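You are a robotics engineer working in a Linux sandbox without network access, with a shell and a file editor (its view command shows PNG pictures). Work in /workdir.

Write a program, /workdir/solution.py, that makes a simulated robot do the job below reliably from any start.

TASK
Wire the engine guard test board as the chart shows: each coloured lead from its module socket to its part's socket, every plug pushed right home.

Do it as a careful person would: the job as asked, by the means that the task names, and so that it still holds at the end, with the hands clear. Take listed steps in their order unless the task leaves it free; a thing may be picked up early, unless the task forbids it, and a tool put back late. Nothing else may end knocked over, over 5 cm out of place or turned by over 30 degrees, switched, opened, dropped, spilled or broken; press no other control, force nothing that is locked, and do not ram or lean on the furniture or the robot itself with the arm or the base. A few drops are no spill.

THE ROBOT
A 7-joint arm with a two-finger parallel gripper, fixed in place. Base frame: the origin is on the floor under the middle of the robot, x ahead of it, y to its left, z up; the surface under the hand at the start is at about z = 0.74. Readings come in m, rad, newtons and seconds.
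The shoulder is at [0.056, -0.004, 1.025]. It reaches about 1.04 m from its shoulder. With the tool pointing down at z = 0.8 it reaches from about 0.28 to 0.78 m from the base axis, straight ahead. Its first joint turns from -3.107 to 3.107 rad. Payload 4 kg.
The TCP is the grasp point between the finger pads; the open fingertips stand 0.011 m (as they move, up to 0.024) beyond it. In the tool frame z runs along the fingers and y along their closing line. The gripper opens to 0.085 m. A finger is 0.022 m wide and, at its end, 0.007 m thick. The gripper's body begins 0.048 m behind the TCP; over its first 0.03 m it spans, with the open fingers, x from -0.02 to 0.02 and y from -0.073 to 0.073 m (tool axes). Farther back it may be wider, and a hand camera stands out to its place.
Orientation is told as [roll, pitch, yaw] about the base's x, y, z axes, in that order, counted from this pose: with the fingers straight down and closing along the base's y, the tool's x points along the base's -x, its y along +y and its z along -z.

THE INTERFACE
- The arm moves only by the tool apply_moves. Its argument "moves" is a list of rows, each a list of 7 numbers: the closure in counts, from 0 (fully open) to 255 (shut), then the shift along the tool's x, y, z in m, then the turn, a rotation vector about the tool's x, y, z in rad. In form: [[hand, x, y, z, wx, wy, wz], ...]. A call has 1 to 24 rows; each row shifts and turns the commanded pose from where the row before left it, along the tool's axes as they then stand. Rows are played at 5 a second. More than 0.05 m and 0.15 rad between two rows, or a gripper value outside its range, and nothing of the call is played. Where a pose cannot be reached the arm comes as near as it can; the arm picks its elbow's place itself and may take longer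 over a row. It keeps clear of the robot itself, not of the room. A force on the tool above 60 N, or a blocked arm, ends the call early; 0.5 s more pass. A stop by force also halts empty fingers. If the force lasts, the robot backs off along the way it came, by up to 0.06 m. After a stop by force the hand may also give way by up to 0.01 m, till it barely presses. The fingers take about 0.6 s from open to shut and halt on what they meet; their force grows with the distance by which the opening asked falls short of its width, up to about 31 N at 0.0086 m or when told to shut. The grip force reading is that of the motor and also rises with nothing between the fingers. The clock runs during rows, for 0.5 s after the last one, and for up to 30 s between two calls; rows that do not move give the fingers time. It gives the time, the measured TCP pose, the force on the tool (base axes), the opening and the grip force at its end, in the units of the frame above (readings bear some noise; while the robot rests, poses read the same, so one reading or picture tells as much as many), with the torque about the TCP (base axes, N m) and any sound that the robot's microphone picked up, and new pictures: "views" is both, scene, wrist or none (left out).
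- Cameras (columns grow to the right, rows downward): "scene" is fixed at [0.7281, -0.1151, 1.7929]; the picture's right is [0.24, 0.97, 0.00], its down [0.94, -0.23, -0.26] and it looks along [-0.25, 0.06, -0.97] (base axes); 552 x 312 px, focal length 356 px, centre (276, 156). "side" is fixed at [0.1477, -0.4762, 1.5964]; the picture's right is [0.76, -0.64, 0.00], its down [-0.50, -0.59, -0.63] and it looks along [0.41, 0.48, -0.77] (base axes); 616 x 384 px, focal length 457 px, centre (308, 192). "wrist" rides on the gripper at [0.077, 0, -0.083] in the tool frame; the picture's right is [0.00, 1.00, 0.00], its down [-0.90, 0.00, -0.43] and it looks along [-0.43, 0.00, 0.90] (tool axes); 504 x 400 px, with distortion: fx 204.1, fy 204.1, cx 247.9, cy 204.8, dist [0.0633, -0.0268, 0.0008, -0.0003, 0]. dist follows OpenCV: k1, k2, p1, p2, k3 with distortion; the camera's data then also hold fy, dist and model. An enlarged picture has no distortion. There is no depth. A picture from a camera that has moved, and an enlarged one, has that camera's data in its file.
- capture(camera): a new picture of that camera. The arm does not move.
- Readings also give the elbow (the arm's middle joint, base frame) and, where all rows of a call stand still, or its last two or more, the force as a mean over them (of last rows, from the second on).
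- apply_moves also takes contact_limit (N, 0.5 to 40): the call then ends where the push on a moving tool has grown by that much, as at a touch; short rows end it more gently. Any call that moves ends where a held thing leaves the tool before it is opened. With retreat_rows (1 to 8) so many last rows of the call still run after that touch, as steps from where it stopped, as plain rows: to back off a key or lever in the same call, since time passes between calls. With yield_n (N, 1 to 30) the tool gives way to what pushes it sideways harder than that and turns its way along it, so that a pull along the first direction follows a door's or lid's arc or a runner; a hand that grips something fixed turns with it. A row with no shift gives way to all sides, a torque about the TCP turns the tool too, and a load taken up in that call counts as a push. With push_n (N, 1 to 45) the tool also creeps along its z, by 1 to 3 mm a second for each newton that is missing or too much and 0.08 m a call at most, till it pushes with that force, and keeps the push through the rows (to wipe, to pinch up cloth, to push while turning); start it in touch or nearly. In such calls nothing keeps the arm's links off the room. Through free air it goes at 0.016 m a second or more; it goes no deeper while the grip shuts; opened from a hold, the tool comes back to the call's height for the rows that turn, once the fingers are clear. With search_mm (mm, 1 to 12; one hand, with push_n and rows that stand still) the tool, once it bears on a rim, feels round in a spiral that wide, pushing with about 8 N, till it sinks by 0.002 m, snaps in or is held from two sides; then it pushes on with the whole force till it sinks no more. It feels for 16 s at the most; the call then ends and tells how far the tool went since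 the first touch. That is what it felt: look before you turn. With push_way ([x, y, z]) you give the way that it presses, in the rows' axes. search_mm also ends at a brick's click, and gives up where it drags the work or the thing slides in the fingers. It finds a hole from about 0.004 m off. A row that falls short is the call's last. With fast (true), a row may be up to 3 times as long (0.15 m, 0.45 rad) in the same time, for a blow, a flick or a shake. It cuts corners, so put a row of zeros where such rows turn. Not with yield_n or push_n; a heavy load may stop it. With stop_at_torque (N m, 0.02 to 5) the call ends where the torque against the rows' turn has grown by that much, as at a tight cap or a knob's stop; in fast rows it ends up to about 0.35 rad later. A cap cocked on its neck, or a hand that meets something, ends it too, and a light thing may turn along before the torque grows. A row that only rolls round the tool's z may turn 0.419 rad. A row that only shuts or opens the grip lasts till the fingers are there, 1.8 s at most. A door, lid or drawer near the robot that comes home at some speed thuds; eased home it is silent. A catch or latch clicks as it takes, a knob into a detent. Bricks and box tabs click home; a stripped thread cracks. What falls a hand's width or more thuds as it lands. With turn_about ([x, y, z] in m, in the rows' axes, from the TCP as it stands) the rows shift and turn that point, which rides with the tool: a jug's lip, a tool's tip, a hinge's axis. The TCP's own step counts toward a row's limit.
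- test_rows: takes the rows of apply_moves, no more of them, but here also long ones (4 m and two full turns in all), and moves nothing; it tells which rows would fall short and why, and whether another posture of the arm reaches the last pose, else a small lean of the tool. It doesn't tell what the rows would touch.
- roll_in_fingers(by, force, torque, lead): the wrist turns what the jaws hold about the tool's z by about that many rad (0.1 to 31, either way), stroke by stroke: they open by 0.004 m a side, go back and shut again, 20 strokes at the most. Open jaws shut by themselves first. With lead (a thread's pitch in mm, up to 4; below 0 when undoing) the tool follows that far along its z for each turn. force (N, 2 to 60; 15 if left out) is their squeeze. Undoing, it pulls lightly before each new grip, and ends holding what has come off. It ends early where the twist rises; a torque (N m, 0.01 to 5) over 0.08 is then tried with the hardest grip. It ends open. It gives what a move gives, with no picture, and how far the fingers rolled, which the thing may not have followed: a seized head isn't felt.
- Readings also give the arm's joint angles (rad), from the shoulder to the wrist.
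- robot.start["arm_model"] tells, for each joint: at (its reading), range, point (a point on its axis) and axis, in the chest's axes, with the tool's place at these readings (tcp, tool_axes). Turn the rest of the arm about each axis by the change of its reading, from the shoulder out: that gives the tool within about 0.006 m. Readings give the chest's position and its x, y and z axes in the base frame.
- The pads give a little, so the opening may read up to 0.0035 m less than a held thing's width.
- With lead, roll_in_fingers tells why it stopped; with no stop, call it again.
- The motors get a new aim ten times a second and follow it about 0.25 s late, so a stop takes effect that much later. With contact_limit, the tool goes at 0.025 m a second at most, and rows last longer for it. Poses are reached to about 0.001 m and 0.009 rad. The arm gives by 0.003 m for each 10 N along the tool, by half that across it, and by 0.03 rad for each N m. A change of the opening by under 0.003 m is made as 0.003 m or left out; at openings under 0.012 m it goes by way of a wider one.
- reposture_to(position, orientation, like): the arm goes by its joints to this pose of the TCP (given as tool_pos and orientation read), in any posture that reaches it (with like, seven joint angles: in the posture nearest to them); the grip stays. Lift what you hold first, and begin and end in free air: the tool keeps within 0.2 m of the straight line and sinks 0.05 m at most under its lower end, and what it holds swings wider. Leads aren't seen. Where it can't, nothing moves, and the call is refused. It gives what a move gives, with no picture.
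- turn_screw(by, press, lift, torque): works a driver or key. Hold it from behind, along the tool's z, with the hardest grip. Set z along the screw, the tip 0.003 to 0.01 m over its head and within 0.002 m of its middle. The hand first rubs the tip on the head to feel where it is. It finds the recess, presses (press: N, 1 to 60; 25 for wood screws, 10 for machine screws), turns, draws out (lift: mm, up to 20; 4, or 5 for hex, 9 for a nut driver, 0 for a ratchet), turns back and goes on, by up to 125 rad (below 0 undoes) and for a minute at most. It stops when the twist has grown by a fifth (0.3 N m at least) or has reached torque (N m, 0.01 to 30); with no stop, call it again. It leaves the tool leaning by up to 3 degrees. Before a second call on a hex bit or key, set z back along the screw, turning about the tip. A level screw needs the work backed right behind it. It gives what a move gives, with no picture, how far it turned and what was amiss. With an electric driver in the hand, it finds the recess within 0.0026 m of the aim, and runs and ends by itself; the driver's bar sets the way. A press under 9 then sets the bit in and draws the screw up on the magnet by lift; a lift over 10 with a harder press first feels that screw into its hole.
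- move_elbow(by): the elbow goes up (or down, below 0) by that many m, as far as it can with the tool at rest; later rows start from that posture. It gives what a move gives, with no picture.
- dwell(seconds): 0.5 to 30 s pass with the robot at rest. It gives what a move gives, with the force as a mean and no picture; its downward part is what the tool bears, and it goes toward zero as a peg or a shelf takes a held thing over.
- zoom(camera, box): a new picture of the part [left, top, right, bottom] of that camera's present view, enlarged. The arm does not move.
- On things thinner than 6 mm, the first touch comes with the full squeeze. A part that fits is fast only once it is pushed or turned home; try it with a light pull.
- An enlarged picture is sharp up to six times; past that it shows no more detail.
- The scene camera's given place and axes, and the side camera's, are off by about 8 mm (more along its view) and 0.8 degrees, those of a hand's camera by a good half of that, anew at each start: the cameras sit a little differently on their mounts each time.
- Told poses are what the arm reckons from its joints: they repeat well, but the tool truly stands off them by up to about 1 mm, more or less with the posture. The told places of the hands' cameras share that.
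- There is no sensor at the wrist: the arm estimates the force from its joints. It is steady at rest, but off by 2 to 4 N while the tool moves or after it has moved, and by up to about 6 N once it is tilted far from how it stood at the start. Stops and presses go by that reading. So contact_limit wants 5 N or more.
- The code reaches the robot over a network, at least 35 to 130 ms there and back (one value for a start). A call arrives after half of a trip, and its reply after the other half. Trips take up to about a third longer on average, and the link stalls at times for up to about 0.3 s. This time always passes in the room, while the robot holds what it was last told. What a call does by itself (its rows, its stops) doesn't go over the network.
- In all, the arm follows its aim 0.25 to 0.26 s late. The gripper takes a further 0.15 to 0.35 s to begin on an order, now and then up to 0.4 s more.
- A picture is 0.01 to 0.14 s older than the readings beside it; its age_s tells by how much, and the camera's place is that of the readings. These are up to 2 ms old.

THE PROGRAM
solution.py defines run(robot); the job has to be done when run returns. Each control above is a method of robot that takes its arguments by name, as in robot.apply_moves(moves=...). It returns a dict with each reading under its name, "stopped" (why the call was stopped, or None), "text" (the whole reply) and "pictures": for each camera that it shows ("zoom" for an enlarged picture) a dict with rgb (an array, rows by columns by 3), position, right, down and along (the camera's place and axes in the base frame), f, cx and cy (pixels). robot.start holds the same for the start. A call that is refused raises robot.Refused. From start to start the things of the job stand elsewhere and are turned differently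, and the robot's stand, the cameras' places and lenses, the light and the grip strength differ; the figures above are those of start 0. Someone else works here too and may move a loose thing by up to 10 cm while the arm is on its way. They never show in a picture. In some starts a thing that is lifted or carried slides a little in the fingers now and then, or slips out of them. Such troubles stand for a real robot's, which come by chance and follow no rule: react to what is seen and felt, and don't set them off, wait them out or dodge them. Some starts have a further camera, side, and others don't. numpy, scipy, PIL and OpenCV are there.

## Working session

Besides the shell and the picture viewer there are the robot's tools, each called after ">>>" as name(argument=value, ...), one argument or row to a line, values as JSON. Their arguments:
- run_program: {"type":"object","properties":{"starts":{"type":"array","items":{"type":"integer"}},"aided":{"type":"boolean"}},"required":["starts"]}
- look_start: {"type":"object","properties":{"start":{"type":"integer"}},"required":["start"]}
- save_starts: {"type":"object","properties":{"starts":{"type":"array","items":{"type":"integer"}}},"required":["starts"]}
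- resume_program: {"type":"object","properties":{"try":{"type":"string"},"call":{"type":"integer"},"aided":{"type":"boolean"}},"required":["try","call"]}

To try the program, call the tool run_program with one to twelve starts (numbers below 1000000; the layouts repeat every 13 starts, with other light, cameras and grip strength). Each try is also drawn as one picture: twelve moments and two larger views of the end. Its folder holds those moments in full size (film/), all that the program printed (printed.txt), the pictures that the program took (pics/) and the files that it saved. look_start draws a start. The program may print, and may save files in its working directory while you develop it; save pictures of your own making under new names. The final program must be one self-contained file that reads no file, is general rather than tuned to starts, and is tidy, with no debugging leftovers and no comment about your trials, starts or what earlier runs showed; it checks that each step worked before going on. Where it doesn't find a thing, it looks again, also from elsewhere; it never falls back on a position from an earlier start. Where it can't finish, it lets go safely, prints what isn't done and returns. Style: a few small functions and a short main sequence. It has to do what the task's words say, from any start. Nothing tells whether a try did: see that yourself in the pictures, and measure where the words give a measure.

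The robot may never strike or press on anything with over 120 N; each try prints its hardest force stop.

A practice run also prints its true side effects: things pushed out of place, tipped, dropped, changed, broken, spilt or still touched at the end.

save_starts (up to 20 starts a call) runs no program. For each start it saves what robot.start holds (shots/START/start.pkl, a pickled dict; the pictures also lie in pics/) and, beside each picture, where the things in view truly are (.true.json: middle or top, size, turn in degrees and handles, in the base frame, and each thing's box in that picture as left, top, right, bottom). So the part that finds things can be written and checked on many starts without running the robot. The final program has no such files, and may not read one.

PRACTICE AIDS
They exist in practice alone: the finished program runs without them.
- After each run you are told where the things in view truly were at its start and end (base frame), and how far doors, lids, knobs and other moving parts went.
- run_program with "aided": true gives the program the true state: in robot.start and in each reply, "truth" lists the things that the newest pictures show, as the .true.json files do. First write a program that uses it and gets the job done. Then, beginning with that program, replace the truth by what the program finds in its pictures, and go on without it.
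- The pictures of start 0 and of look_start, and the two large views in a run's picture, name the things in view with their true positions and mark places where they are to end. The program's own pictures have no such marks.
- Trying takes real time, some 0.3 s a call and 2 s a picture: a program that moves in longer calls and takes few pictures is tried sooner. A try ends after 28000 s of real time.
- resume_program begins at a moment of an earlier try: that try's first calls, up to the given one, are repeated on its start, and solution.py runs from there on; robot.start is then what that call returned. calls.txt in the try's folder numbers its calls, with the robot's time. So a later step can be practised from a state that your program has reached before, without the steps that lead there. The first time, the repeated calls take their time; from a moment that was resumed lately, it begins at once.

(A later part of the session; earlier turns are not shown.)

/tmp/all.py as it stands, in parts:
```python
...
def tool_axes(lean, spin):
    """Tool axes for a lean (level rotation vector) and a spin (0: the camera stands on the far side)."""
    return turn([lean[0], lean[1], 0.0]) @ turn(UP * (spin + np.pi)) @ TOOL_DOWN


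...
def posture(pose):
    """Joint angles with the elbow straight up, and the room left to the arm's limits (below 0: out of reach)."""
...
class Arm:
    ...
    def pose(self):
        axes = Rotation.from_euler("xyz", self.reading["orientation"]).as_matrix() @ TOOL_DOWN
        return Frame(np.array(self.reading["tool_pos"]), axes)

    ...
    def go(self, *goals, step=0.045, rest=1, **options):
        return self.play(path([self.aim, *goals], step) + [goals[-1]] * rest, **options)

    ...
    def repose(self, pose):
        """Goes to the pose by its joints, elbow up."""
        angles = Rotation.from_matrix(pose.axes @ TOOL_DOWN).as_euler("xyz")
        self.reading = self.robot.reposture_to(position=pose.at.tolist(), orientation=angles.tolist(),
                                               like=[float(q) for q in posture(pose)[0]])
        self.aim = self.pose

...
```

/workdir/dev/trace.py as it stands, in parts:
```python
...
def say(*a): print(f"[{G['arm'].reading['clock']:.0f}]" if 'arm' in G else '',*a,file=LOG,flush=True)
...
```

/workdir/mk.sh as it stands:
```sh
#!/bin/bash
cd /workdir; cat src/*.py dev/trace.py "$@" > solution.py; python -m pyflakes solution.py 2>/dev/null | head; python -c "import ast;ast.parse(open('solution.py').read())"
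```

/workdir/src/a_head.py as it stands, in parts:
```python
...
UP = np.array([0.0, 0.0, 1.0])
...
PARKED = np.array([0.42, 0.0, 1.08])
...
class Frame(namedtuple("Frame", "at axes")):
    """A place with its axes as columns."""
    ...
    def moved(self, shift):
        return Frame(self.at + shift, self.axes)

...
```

>>> run_program(
  starts=[1,2,6],
  aided=true,
)

```text
start 1: the program ran to its end; ended at 539 s after 317 calls; force stops 0; side effects: none; picture: runs/012_start1/film.png
truly, at the start (base frame, m): green test lead middle [0.427, 0.249, 0.751]; green test plug middle [0.371, 0.213, 0.746], turned -48.0 degrees; green test plug middle [0.436, 0.191, 0.747], turned 98.0 degrees; black test lead middle [0.59, 0.282, 0.786]; black test plug middle [0.579, 0.232, 0.746], turned 90.0 degrees; black test plug middle [0.645, 0.233, 0.747], turned 87.0 degrees; blue test lead middle [0.714, 0.366, 0.749]; blue test plug middle [0.673, 0.277, 0.77], turned 90.0 degrees; blue test plug middle [0.756, 0.309, 0.747], turned 46.0 degrees; yellow test lead middle [0.486, -0.25, 0.748]; yellow test plug middle [0.422, -0.157, 0.747], turned -59.0 degrees; yellow test plug middle [0.547, -0.197, 0.77], turned -90.0 degrees; red test lead middle [0.632, -0.242, 0.762]; red test plug middle [0.589, -0.197, 0.77], turned -90.0 degrees; red test plug middle [0.645, -0.161, 0.747], turned -119.0 degrees; white test lead middle [0.694, -0.275, 0.752]
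truly, at the end (base frame, m): green test lead middle [0.312, 0.081, 0.796]; green test plug middle [0.315, 0.008, 0.758], turned 35.0 degrees; green test plug middle [0.248, 0.109, 0.751], turned -24.0 degrees; black test lead middle [0.59, 0.282, 0.786]; black test plug middle [0.579, 0.232, 0.746], turned 90.0 degrees; black test plug middle [0.645, 0.233, 0.747], turned 87.0 degrees; blue test lead middle [0.714, 0.366, 0.749]; blue test plug middle [0.673, 0.277, 0.77], turned 90.0 degrees; blue test plug middle [0.756, 0.309, 0.747], turned 46.0 degrees; yellow test lead middle [0.436, 0.174, 0.763]; yellow test plug middle [0.354, 0.255, 0.747], turned -51.0 degrees; yellow test plug middle [0.545, 0.182, 0.775], turned 155.0 degrees; red test lead middle [0.632, -0.242, 0.762]; red test plug middle [0.589, -0.197, 0.77], turned -90.0 degrees; red test plug middle [0.645, -0.161, 0.747], turned -119.0 degrees; white test lead middle [0.694, -0.275, 0.752]
Not done: the yellow lead isn't home in its module socket.
Not done: the green lead isn't home in its module socket.
Not done: the white lead isn't home in its module socket.
Not done: the red lead isn't home in its module socket.
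Not done: the blue lead isn't home in its module socket.
Not done: the black lead isn't home in its module socket.
Not done: the white lead isn't home in its part socket.
Not done: the green lead isn't home in its part socket.
Not done: the blue lead isn't home in its part socket.
Not done: the red lead isn't home in its part socket.
Not done: the black lead isn't home in its part socket.
plugged 1 clock 538.4

start 2: the program ran to its end; ended at 553 s after 338 calls; force stops 0; side effects: none; picture: runs/012_start2/film.png
truly, at the start (base frame, m): green test lead middle [0.537, 0.253, 0.751]; green test plug middle [0.487, 0.186, 0.746], turned -35.0 degrees; green test plug middle [0.597, 0.227, 0.77], turned 90.0 degrees; black test lead middle [0.693, 0.254, 0.758]; black test plug middle [0.639, 0.227, 0.77], turned 90.0 degrees; black test plug middle [0.67, 0.189, 0.748], turned -75.0 degrees; blue test lead middle [0.702, 0.266, 0.759]; blue test plug middle [0.709, 0.184, 0.752], turned 93.0 degrees; blue test plug middle [0.765, 0.227, 0.77], turned 90.0 degrees; yellow test lead middle [0.514, -0.285, 0.752]; yellow test plug middle [0.432, -0.301, 0.747], turned -34.0 degrees; yellow test plug middle [0.491, -0.194, 0.746], turned -106.0 degrees; red test lead middle [0.66, -0.326, 0.752]; red test plug middle [0.639, -0.247, 0.77], turned -90.0 degrees; red test plug middle [0.681, -0.247, 0.77], turned -90.0 degrees; white test lead middle [0.771, -0.306, 0.754]
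truly, at the end (base frame, m): green test lead middle [0.486, 0.049, 0.78]; green test plug middle [0.408, 0.031, 0.746], turned -84.0 degrees; green test plug middle [0.595, 0.02, 0.776], turned 153.0 degrees; black test lead middle [0.693, 0.254, 0.758]; black test plug middle [0.639, 0.227, 0.77], turned 90.0 degrees; black test plug middle [0.67, 0.189, 0.748], turned -75.0 degrees; blue test lead middle [0.702, 0.266, 0.759]; blue test plug middle [0.709, 0.184, 0.752], turned 93.0 degrees; blue test plug middle [0.765, 0.227, 0.77], turned 90.0 degrees; yellow test lead middle [0.489, 0.123, 0.775]; yellow test plug middle [0.595, 0.132, 0.775], turned 155.0 degrees; yellow test plug middle [0.387, 0.129, 0.746], turned 8.0 degrees; red test lead middle [0.489, -0.11, 0.759]; red test plug middle [0.596, -0.096, 0.78], turned -154.0 degrees; red test plug middle [0.401, -0.165, 0.75], turned 62.0 degrees; white test lead middle [0.771, -0.306, 0.754]
Not done: the yellow lead isn't home in its module socket.
Not done: the green lead isn't home in its module socket.
Not done: the white lead isn't home in its module socket.
Not done: the red lead isn't home in its module socket.
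Not done: the blue lead isn't home in its module socket.
Not done: the black lead isn't home in its module socket.
Not done: the white lead isn't home in its part socket.
Not done: the blue lead isn't home in its part socket.
Not done: the red lead isn't home in its part socket.
Not done: the black lead isn't home in its part socket.
plugged 2 clock 552.6

start 6: the program ran to its end; ended at 156 s after 97 calls; force stops 0; side effects: none; picture: runs/012_start6/film.png
truly, at the start (base frame, m): green test lead middle [0.398, -0.063, 0.748]; green test plug middle [0.331, -0.011, 0.746], turned -94.0 degrees; green test plug middle [0.404, 0.026, 0.747], turned -74.0 degrees; black test lead middle [0.61, 0.206, 0.752]; black test plug middle [0.589, 0.127, 0.77], turned 90.0 degrees; black test plug middle [0.631, 0.127, 0.77], turned 90.0 degrees; blue test lead middle [0.694, 0.206, 0.752]; blue test plug middle [0.673, 0.127, 0.77], turned 90.0 degrees; blue test plug middle [0.715, 0.127, 0.77], turned 90.0 degrees; yellow test lead middle [0.538, -0.379, 0.759]; yellow test plug middle [0.441, -0.358, 0.747], turned 17.0 degrees; yellow test plug middle [0.552, -0.307, 0.747], turned -102.0 degrees; red test lead middle [0.628, -0.372, 0.762]; red test plug middle [0.589, -0.347, 0.77], turned -90.0 degrees; red test plug middle [0.626, -0.311, 0.746], turned 81.0 degrees; white test lead middle [0.678, -0.368, 0.76]
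truly, at the end (base frame, m): green test lead middle [0.284, -0.205, 0.748]; green test plug middle [0.285, -0.129, 0.746], turned -88.0 degrees; green test plug middle [0.344, -0.139, 0.749], turned -122.0 degrees; black test lead middle [0.61, 0.206, 0.752]; black test plug middle [0.589, 0.127, 0.77], turned 90.0 degrees; black test plug middle [0.631, 0.127, 0.77], turned 90.0 degrees; blue test lead middle [0.694, 0.206, 0.752]; blue test plug middle [0.673, 0.127, 0.77], turned 90.0 degrees; blue test plug middle [0.715, 0.127, 0.77], turned 90.0 degrees; yellow test lead middle [0.538, -0.379, 0.759]; yellow test plug middle [0.441, -0.358, 0.747], turned 17.0 degrees; yellow test plug middle [0.552, -0.307, 0.747], turned -102.0 degrees; red test lead middle [0.628, -0.372, 0.762]; red test plug middle [0.589, -0.347, 0.77], turned -90.0 degrees; red test plug middle [0.626, -0.311, 0.746], turned 81.0 degrees; white test lead middle [0.678, -0.368, 0.76]
~~~~~~~~~~~~~~~~~~~~~~~^^^^^^^^^^^^^^^^^^^^^^^^^^^^^^^^^^^^^^^^^^^^^^^^^^^^^^^^
                                           like=[float(q) for q in posture(pose)[0]])
                                           ^^^^^^^^^^^^^^^^^^^^^^^^^^^^^^^^^^^^^^^^^^
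  File "solution.py", line 1220, in call
    try: out=getattr(s.r,k)(**kw)
             ~~~~~~~~~~~~~~^^^^^^
           ~~~~~~~~~~~~^^
Refused: it found no way there; nothing moved

plugged 0 clock 156.3
```

```bash
cd /workdir; for s in 1 2 6; do echo "#### $s"; grep -v '^ *File\|^    \|^$' runs/012_start$s/log.txt | cut -c1-260; done; wc -l solution.py
cat > sheet.py <<'E'
import sys,glob,cv2,numpy as np
fs=[]
for a in sys.argv[1:]:
    r,*k=a.split(':'); f=sorted(glob.glob(f'/workdir/runs/{r}/m[0-9]*.jpg'))
    if k and ',' in k[0]: f=[f[int(i)-1] for i in k[0].split(',') if i]
    elif k: lo,hi=k[0].split('-'); f=f[int(lo or 1)-1:int(hi) if hi else None]
    fs+=f
M=np.zeros(((len(fs)+3)//4*300,1500,3),np.uint8)
for k,f in enumerate(fs): M[k//4*300:k//4*300+300,k%4*375:k%4*375+375]=cv2.imread(f)
cv2.imwrite('/workdir/my/a.png',M); print(len(fs))
E
python sheet.py 012_start1 012_start2 012_start6
```

```text
#### 1
[54] bench [0.6103 0.0398 0.7705] [-0.0029 -0.0062 -0.0108 -0.0052  0.0041 -0.0061] ['yellow', 'green', 'white', 'red', 'blue', 'black', 'yellow', 'white', 'green', 'blue', 'red', 'black']
[78] == socket 6 yellow call 43
[101]   examine yellow -194,-196,-19 4 -186,-191,-24 tilt89 pin30 slv-60/7
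[119]   examine yellow -63,-232,9 4 -63,-232,-5 tilt0 pin85 slv-90/0 standing
[119]   plan insert rank[0] cost-15 at -63,-233,31 lean0 spin85 slant0 open0.03 sleeve154
[142]   take True 0.0135 [(901.6, -1), (822.0, 1), (801.3, -1), (801.4, -1), (831.8, -2), (901.9, -3)]
[165]   carry True 0.0135 -60,140,156
[165]   held [0.0, 0.0, 0.0, 0.0, 0.0, 0.0] [([-0.5, -0.3, -0.1], 0)]
[176]   start_pin True 25/0 14/0 13/2 12/5 7/3 6/6 6/0
[190]    !  ['heard: snap'] F [-6.6, -3.5, 35.4] w 0.0
[195]   press True 20.0/-1 5.3/18 4.4/29 4.2/36 -0.0/35
[195]   -> HOME
[202] == socket 8 green call 113
[218]   examine green -170,147,-19 4 -178,145,-24 tilt90 pin-172 slv98/6
[233]   examine green -244,174,-19 4 -238,180,-24 tilt91 pin42 slv-48/-10
[233]   plan lay rank[0] cost16 at -256,164,-5 lean1 spin42 slant90 open0.03 
[252]   take True 0.0132 [(865.1, 0), (785.7, -1), (765.8, 0), (766.0, 0), (796.0, -2), (866.6, -2)]
[269]   carry True 0.0132 -320,43,279
[280]   laid at -251,41,69
[280]   -> not yet
[286] == socket 8 green call 163
[303]   examine green -248,42,-19 4 -262,44,-24 tilt89 pin162 slv72/-1
[320]   examine green -240,59,-19 4 -232,67,-9 tilt105 pin52 slv-28/-31
[320]   plan insert rank[0] cost8 at -235,35,-5 lean44 spin162 slant45 open0.03 sleeve154
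[345]   take False 0.03 [(785.3, -1), (770.2, 8), (767.0, 4), (767.0, -2), (795.8, -2), (865.6, -3)]
[345]   -> not yet
[355] == socket 8 green call 208
[372]   examine green -242,67,-19 4 -239,73,-15 tilt112 pin50 slv-30/-22
[392]   plan lay rank[0] cost23 at -253,56,-2 lean2 spin-130 slant-110 open0.03 
[410]   take True 0.0132 [(867.6, -1), (788.3, -1), (768.4, 1), (772.8, 7), (793.7, -2), (864.1, -2)]
[429]   carry True 0.0132 -320,42,280
[439]   laid at -269,-12,74
[439]   -> not yet
[447] == socket 8 green call 261
[453]   examine green -352,67,-19 1 None
[466]   examine green -263,-18,-19 4 -259,-14,-6 tilt140 pin65 slv45/-38
[484]   examine green -348,79,-20 4 -365,112,-18 tilt101 pin82 slv-4/-21
[484]   plan lay rank[0] cost15 at -368,91,-4 lean9 spin-98 slant-110 open0.03 
[502]   take True 0.0132 [(866.5, -1), (786.7, 0), (766.9, 0), (767.0, 0), (796.3, -2), (866.4, -2)]
[520]   carry True 0.0132 -320,42,280
[530]   laid at -310,-33,71
[530]   -> not yet
[538] end
#### 2
[51] bench [ 0.6597 -0.0097  0.7699] [ 0.002  -0.0032  0.0067 -0.     -0.0035  0.0003] ['yellow', 'green', 'white', 'red', 'blue', 'black', 'yellow', 'white', 'green', 'blue', 'red', 'black']
[74] == socket 8 green call 42
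[92]   examine green -180,195,-19 4 -174,203,-24 tilt90 pin55 slv-35/-10
[109]   examine green -63,232,9 4 -63,232,-5 tilt0 pin4 slv91/0 standing
[109]   plan insert rank[0] cost-16 at -63,231,31 lean0 spin79 slant0 open0.03 sleeve154
[128]   take True 0.0132 [(900.5, -3), (820.1, 0), (800.5, 0), (800.6, 0), (830.6, -1), (900.5, -3)]
[150]   carry True 0.0132 -59,28,155
[150]   held [0.0, 0.0, 0.0, 0.0, 0.0, 0.0] [([0.1, -0.1, 0.2], 0)]
[161]   start_pin True 25/-1 14/0 12/3 10/4 7/4 5/6 5/0
[169]    !  ['heard: snap'] F [-1.0, -0.8, 10.2] w 0.0
[174]   press True 20.0/-1 1.4/10
[174]   -> HOME
[183] == socket 6 yellow call 107
[199]   examine yellow -173,-180,-19 4 -163,-181,-24 tilt90 pin-16 slv-106/-9
[214]   examine yellow -234,-293,-19 4 -229,-285,-24 tilt90 pin56 slv-34/8
[214]   plan lay rank[0] cost16 at -186,-174,-6 lean0 spin-16 slant90 open0.03 
[231]   take True 0.0132 [(864.1, 0), (783.6, -1), (764.9, 0), (764.6, -1), (794.2, -2), (864.4, -4)]
[250]   carry True 0.0132 -321,210,280
[260]   laid at -251,201,67
[260]   -> not yet
[266] == socket 6 yellow call 157
[281]   examine yellow -258,216,-19 4 -258,226,-24 tilt90 pin90 slv1/60
[295]   examine yellow -274,181,-19 4 -276,190,-24 tilt90 pin101 slv11/5
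[295]   plan insert rank[0] cost-4 at -271,160,-6 lean53 spin101 slant37 open0.03 sleeve154
[318]   take True 0.0137 [(863.8, -2), (783.6, 0), (764.2, -1), (764.2, -1), (794.2, -3), (864.4, -5)]
[342]   carry True 0.0132 -70,125,151
[342]   held [0.0, 0.0, 0.0, 0.0, 0.0, 0.0] [([0.9, -0.2, -0.2], 1)]
[352]   start_pin True 25/-2 14/-1 13/1 12/4 7/2 6/6 6/-1
[369]    !  ['heard: snap'] F [-10.2, -4.3, 36.6] w 0.0
[373]   press True 20.0/0 5.0/16 4.5/26 4.6/33 4.3/40 -0.0/36
[373]   -> HOME
[380] == socket 10 red call 224
[395]   examine red -21,-232,9 4 -21,-232,-5 tilt0 pin166 slv-90/0 standing
[408]   examine red 21,-232,9 4 21,-232,-5 tilt0 pin-168 slv-90/0 standing
[408]   plan lay rank[0] cost14 at 22,-231,31 lean0 spin-123 slant0 open0.03 
[428]   take True 0.0137 [(900.4, -2), (820.6, 0), (800.6, 1), (800.7, 1), (831.0, -1), (900.5, -3)]
[428]   carry True 0.0137 22,-232,131
[438]   laid at -72,-333,78
[438]   -> not yet
[446] == socket 10 red call 270
[460]   examine red -21,-232,9 4 -21,-232,-5 tilt0 pin-74 slv-101/0 standing
[474]   examine red -59,-269,-20 4 -62,-277,-24 tilt90 pin-100 slv-10/42
[474]   plan insert rank[0] cost-16 at -22,-231,31 lean0 spin-44 slant0 open0.03 sleeve-154
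[492]   take True 0.0137 [(901.0, -1), (820.8, 0), (801.2, 1), (801.2, 1), (830.8, -2), (901.4, -1)]
[514]   carry True 0.0137 -59,-82,157
[514]   held [0.0, 0.0, 0.0, 0.0, 0.0, 0.0] [([0.7, -0.2, 0.5], 0)]
[525]   start_pin True 26/0 14/0 14/3 13/6 8/4 7/7 7/-2
[546]   press False 20.2/0 5.7/17 5.4/27 5.4/34 5.3/41 5.3/46 5.3/51
[546]   -> not yet
[553] end
#### 6
[50] bench [ 0.6101 -0.1097  0.7707] [ 0.0013 -0.0038  0.0057 -0.0017 -0.0086 -0.0051] ['yellow', 'green', 'white', 'red', 'blue', 'black', 'yellow', 'white', 'green', 'blue', 'red', 'black']
[77] == socket 8 green call 42
[94]   examine green -210,138,-20 4 -202,143,-24 tilt91 pin16 slv-74/3
[108]   examine green -282,102,-20 3 -274,104,-24 tilt92 pin-4 slv-94/-10
[108]   plan lay rank[0] cost16 at -225,137,-6 lean1 spin16 slant90 open0.03 
[125]   take True 0.0132 [(865.2, 2), (785.2, 1), (765.7, 2), (764.6, 2), (795.1, 1), (865.6, 0)]
[141]   carry True 0.0132 -320,42,280
[151]   laid at -271,0,68
[151]   -> not yet
[156]   REFUSED reposture_to it found no way there; nothing moved
[156] Traceback (most recent call last):
Refused: it found no way there; nothing moved
[156] end
1302 solution.py
16
```

View /workdir/my/a.png

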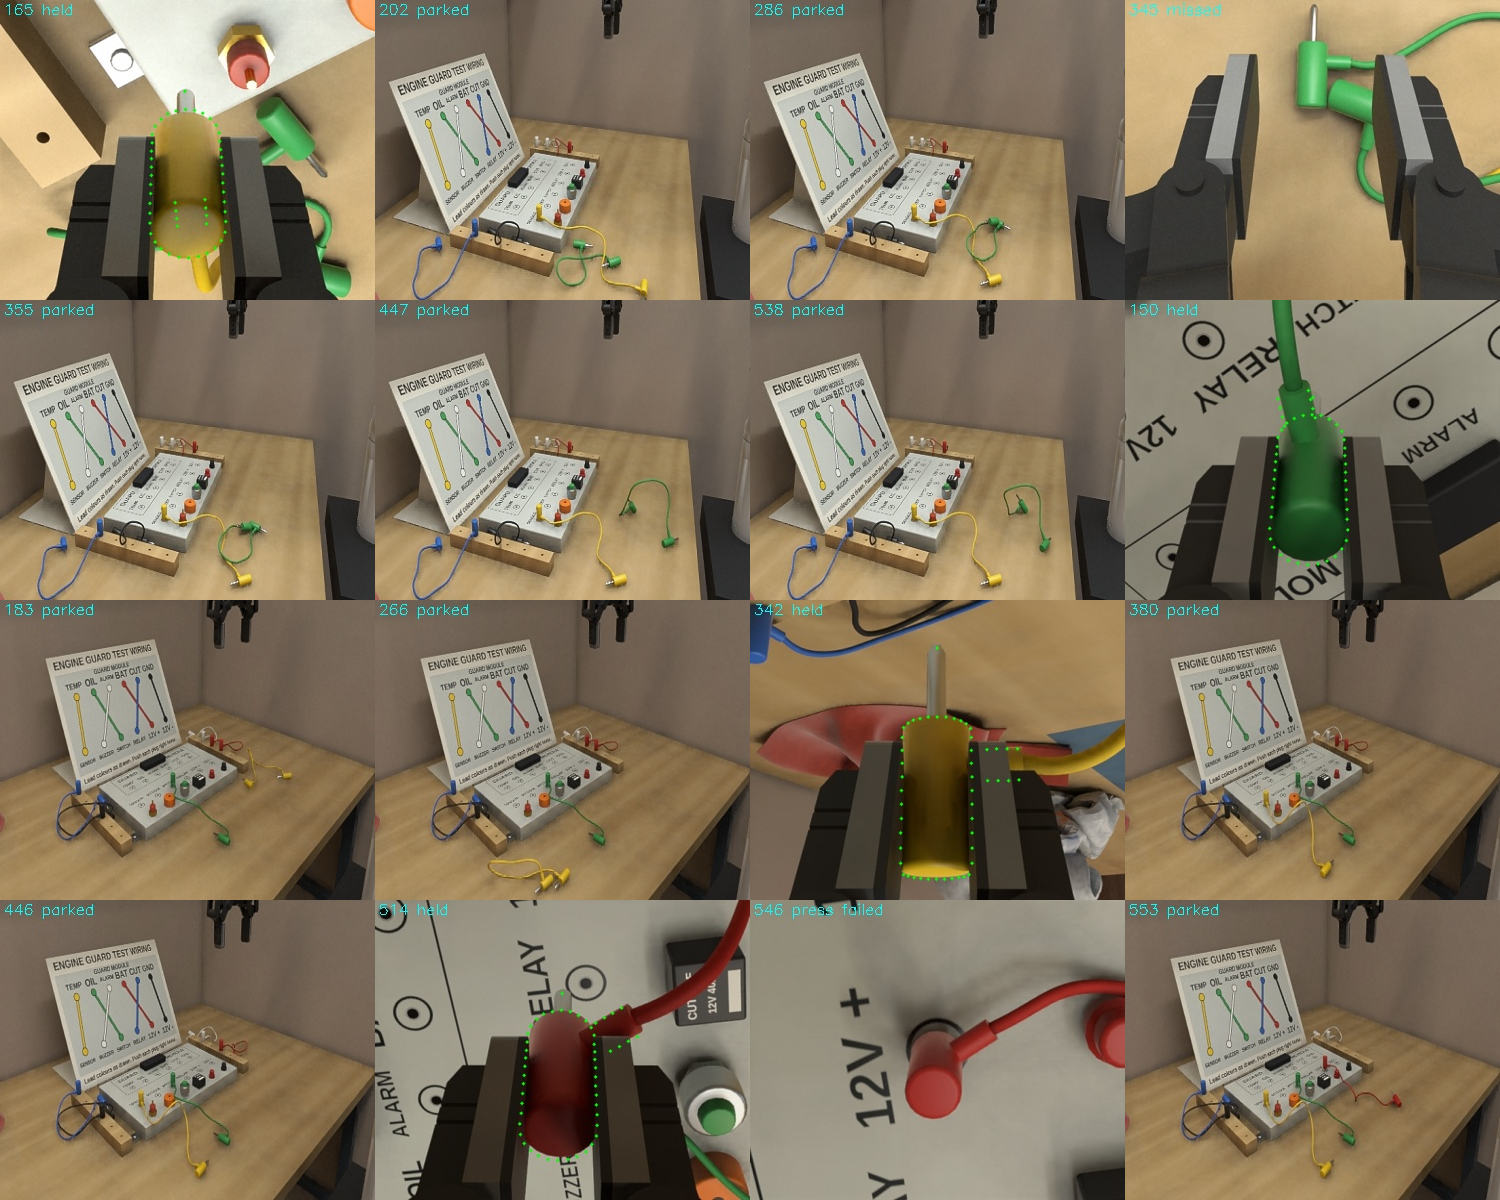

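```bash
cd /workdir; awk '$0 ~ /5[234][0-9]\.[0-9]/' runs/012_start2/calls.txt | cut -c1-170 | head -24; tail -4 runs/012_start6/calls.txt | cut -c1-400; ls runs/012_start6 | head -20
```

```text
316 520.1 s apply_moves
317 521.2 s apply_moves
318 522.4 s apply_moves
319 523.6 s apply_moves
320 524.9 s apply_moves
321 526.3 s apply_moves
322 528.3 s apply_moves
323 529.2 s apply_moves
324 530.6 s apply_moves
325 532.5 s apply_moves
326 535.5 s apply_moves
327 537.3 s apply_moves
328 539.0 s apply_moves
329 540.8 s apply_moves
330 542.1 s apply_moves
331 543.5 s apply_moves
332 546.1 s apply_moves
333 546.1 s zoom
334 547.9 s apply_moves
335 548.0 s test_rows
93 151.1 s apply_moves
94 152.7 s apply_moves
95 152.8 s test_rows
96 156.3 s apply_moves
calls.txt
data.pkl
film
film.png
log.txt
pics
printed.txt
solution.py
```

```bash
cd /workdir; cat > /tmp/x.py <<'E'

def _run(robot):
    D=dict(board=Frame(np.array([.6597,-.0097,.7699]),np.eye(3)))
    class A(Arm):
        def __init__(s,robot):
            s.robot,s.reading,s.closure=robot,robot.start,255; s.aim=s.pose; G['arm']=s
    arm=A(robot); say(arm.pose.at,arm.reading['joint angles'],arm.reading['orientation'])
    home=Frame(np.r_[arm.pose.at[:2],.7699+.028+.0238],arm.pose.axes)
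    arm.go(home.moved(.02*UP),step=.02,rest=2); free=arm.force
    def lg(t): say(t,np.round((arm.pose.at-home.at)*1000,1),np.round(arm.force-free,1),np.round(arm.reading['wrist_torque'],2))
    side=np.zeros(3)
    for depth in (0.,0.005,.009,.012,.014,.016,.018,.02):
        arm.go(home.moved(side-depth*UP),step=.004,rest=3,bearing=True); lg(f'd{depth} side{np.round(side*1000,1)}')
        if arm.pose.at[2]-home.at[2]<.002: break
        side=side+(arm.force-free)*[1,1,0]*.00025
        arm.go(home.moved(side-depth*UP),step=.004,rest=3,bearing=True); lg(f'    side{np.round(side*1000,1)}')
        if arm.pose.at[2]-home.at[2]<.002: break
    arm.go(home.moved(.05*UP),step=.02)
E
./mk.sh /tmp/x.py
```

```text
(no output)
```

>>> resume_program(
  try="012_start2",
  call=325,
)

```text
start 2: the program ran to its end; ended at 550 s after 11 calls; force stops 1, the hardest at 60 N; side effects: none; picture: runs/013_start2/film.png
truly, at the start (base frame, m): green test lead middle [0.537, 0.253, 0.751]; green test plug middle [0.487, 0.186, 0.746], turned -35.0 degrees; green test plug middle [0.597, 0.227, 0.77], turned 90.0 degrees; black test lead middle [0.693, 0.254, 0.758]; black test plug middle [0.639, 0.227, 0.77], turned 90.0 degrees; black test plug middle [0.67, 0.189, 0.748], turned -75.0 degrees; blue test lead middle [0.702, 0.266, 0.759]; blue test plug middle [0.709, 0.184, 0.752], turned 93.0 degrees; blue test plug middle [0.765, 0.227, 0.77], turned 90.0 degrees; yellow test lead middle [0.514, -0.285, 0.752]; yellow test plug middle [0.432, -0.301, 0.747], turned -34.0 degrees; yellow test plug middle [0.491, -0.194, 0.746], turned -106.0 degrees; red test lead middle [0.66, -0.326, 0.752]; red test plug middle [0.639, -0.247, 0.77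], turned -90.0 degrees; red test plug middle [0.681, -0.247, 0.77], turned -90.0 degrees; white test lead middle [0.771, -0.306, 0.754]
truly, at the end (base frame, m): green test lead middle [0.486, 0.049, 0.78]; green test plug middle [0.408, 0.031, 0.746], turned -84.0 degrees; green test plug middle [0.595, 0.02, 0.776], turned 153.0 degrees; black test lead middle [0.693, 0.254, 0.758]; black test plug middle [0.639, 0.227, 0.77], turned 90.0 degrees; black test plug middle [0.67, 0.189, 0.748], turned -75.0 degrees; blue test lead middle [0.702, 0.266, 0.759]; blue test plug middle [0.709, 0.184, 0.752], turned 93.0 degrees; blue test plug middle [0.765, 0.227, 0.77], turned 90.0 degrees; yellow test lead middle [0.489, 0.123, 0.775]; yellow test plug middle [0.595, 0.132, 0.775], turned 155.0 degrees; yellow test plug middle [0.387, 0.129, 0.746], turned 8.0 degrees; red test lead middle [0.488, -0.111, 0.758]; red test plug middle [0.595, -0.096, 0.775], turned -154.0 degrees; red test plug middle [0.401, -0.166, 0.749], turned 62.0 degrees; white test lead middle [0.771, -0.306, 0.754]
```

```bash
cd /workdir; cat runs/013*/log.txt
```

```text
[532] [ 0.5992 -0.0939  0.8418] [-0.003, 0.771, 0.302, 1.419, -0.248, 0.997, -1.347] [0.007, 0.002, 1.431]
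[536] d0.0 side[0. 0. 0.] [ 1.2 -0.1  6.2] [-1.1  0.1  9.3] [0.14 0.06 0.14]
[538]     side[-0.3  0.   0. ] [ 1.2 -0.1  6.2] [-1.1  0.1  9.2] [0.14 0.05 0.14]
[540] d0.005 side[-0.3  0.   0. ] [ 1.6 -0.2  5.5] [-1.3 -0.1 15.2] [0.16 0.11 0.12]
[541]     side[-0.6 -0.   0. ] [ 1.6 -0.2  5.4] [-1.3 -0.1 15.2] [0.14 0.11 0.12]
[543] d0.009 side[-0.6 -0.   0. ] [ 1.6 -0.2  5.2] [-3.7  0.2 22. ] [0.16 0.2  0.11]
[544]     side[-1.5  0.   0. ] [ 1.4 -0.5  4.7] [-2.5  0.7 21.8] [0.21 0.2  0.1 ]
[545] d0.012 side[-1.5  0.   0. ] [ 1.2 -0.4  4.2] [-2.8  0.1 24.3] [0.29 0.17 0.13]
[547]     side[-2.2  0.1  0. ] [ 1.2 -0.4  4.2] [-2.7  0.  24.4] [0.3  0.15 0.13]
[547]    ! stopped in row 3: the force on the tool passed its limit at 60 N (the readings are from after the stop); the commanded pose is now the measured one ['heard: snap'] F [-0.4, 0.1, -0.7] w 0.0
[548] d0.014 side[-2.2  0.1  0. ] [0.  0.1 0.1] [-3.4  0.7 26.8] [-0.08  0.16  0.06]
[550] end
```

```bash
cd /workdir; cat > /tmp/x.py <<'E'

def _run(robot):
    class A(Arm):
        def __init__(s,robot):
            s.robot,s.reading,s.closure=robot,robot.start,0; s.aim=s.pose; G['arm']=s
    arm=A(robot)
    def lg(t): say(t,arm.pose.at,arm.reading['joint angles'],arm.reading['orientation'],arm.reading['elbow'])
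    lg('start'); pose=Frame(PARKED,tool_axes((0,0),0)); say(posture(pose))
    for k in range(2):
        try: arm.repose(pose); lg('reposed')
        except robot.Refused: pass
        try: arm.reading=robot.move_elbow(by=.3); lg('elbow'); say(arm.reading['text'][-300:])
        except robot.Refused: pass
E
./mk.sh /tmp/x.py
```

```text
(no output)
```

>>> resume_program(
  try="012_start6",
  call=96,
)

```text
start 6: the program ran to its end; ended at 160 s after 4 calls; force stops 0; side effects: none; picture: runs/014_start6/film.png
truly, at the start (base frame, m): green test lead middle [0.398, -0.063, 0.748]; green test plug middle [0.331, -0.011, 0.746], turned -94.0 degrees; green test plug middle [0.404, 0.026, 0.747], turned -74.0 degrees; black test lead middle [0.61, 0.206, 0.752]; black test plug middle [0.589, 0.127, 0.77], turned 90.0 degrees; black test plug middle [0.631, 0.127, 0.77], turned 90.0 degrees; blue test lead middle [0.694, 0.206, 0.752]; blue test plug middle [0.673, 0.127, 0.77], turned 90.0 degrees; blue test plug middle [0.715, 0.127, 0.77], turned 90.0 degrees; yellow test lead middle [0.538, -0.379, 0.759]; yellow test plug middle [0.441, -0.358, 0.747], turned 17.0 degrees; yellow test plug middle [0.552, -0.307, 0.747], turned -102.0 degrees; red test lead middle [0.628, -0.372, 0.762]; red test plug middle [0.589, -0.347, 0.77], turned -90.0 degrees; red test plug middle [0.626, -0.311, 0.746], turned 81.0 degrees; white test lead middle [0.678, -0.368, 0.76]
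truly, at the end (base frame, m): green test lead middle [0.284, -0.205, 0.748]; green test plug middle [0.285, -0.129, 0.746], turned -88.0 degrees; green test plug middle [0.344, -0.139, 0.749], turned -122.0 degrees; black test lead middle [0.61, 0.206, 0.752]; black test plug middle [0.589, 0.127, 0.77], turned 90.0 degrees; black test plug middle [0.631, 0.127, 0.77], turned 90.0 degrees; blue test lead middle [0.694, 0.206, 0.752]; blue test plug middle [0.673, 0.127, 0.77], turned 90.0 degrees; blue test plug middle [0.715, 0.127, 0.77], turned 90.0 degrees; yellow test lead middle [0.538, -0.379, 0.759]; yellow test plug middle [0.441, -0.358, 0.747], turned 17.0 degrees; yellow test plug middle [0.552, -0.307, 0.747], turned -102.0 degrees; red test lead middle [0.628, -0.372, 0.762]; red test plug middle [0.589, -0.347, 0.77], turned -90.0 degrees; red test plug middle [0.626, -0.311, 0.746], turned 81.0 degrees; white test lead middle [0.678, -0.368, 0.76]
```

```bash
cd /workdir; cat runs/014*/log.txt
```

```text
[156] start [ 4.207e-01 -7.000e-04  1.080e+00] [-0.942, 0.719, -1.789, 1.59, -2.438, -1.702, 2.337] [0.0, -0.003, -3.14] [0.2101, -0.2281, 1.3448]
[156] ([np.float64(0.01098856868273362), np.float64(0.12966523187417978), 0.0, np.float64(1.6090070556708411), np.float64(0.0), np.float64(1.4029203660447724), np.float64(-0.010988568682733742)], np.float64(0.5670796339552275))
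[156]   REFUSED reposture_to it found no way there; nothing moved
[159] elbow [ 4.2020e-01 -4.0000e-04  1.0798e+00] [-0.871, 0.271, -1.115, 1.595, -2.897, -1.433, 2.876] [0.002, -0.002, -3.142] [0.1219, -0.0869, 1.4321]
[159] 2]
gripper_width: 0.0852
finger_force: 0.0
joint angles: [-0.871, 0.271, -1.115, 1.595, -2.897, -1.433, 2.876]
elbow: [0.1219, -0.0869, 1.4321]
out of reach, approached as far as the arm can: row 1
chest position: [-0.0001, 0.0, 1.0248]
chest axes: [[1.0, 0.0, 0.0], [0.0, 1.0, 0.0], [0.0, 0.0, 1.0]]
[159]   REFUSED reposture_to it found no way there; nothing moved
[160] elbow [ 4.2020e-01 -4.0000e-04  1.0797e+00] [-0.693, 0.199, -0.84, 1.599, -2.991, -1.414, 2.981] [0.002, -0.002, -3.142] [0.1149, -0.056, 1.4378]
[160] .06]
gripper_width: 0.0852
finger_force: 0.1
joint angles: [-0.693, 0.199, -0.84, 1.599, -2.991, -1.414, 2.981]
elbow: [0.1149, -0.056, 1.4378]
out of reach, approached as far as the arm can: row 1
chest position: [-0.0001, 0.0, 1.0248]
chest axes: [[1.0, 0.0, 0.0], [0.0, 1.0, 0.0], [0.0, 0.0, 1.0]]
[160] end
```

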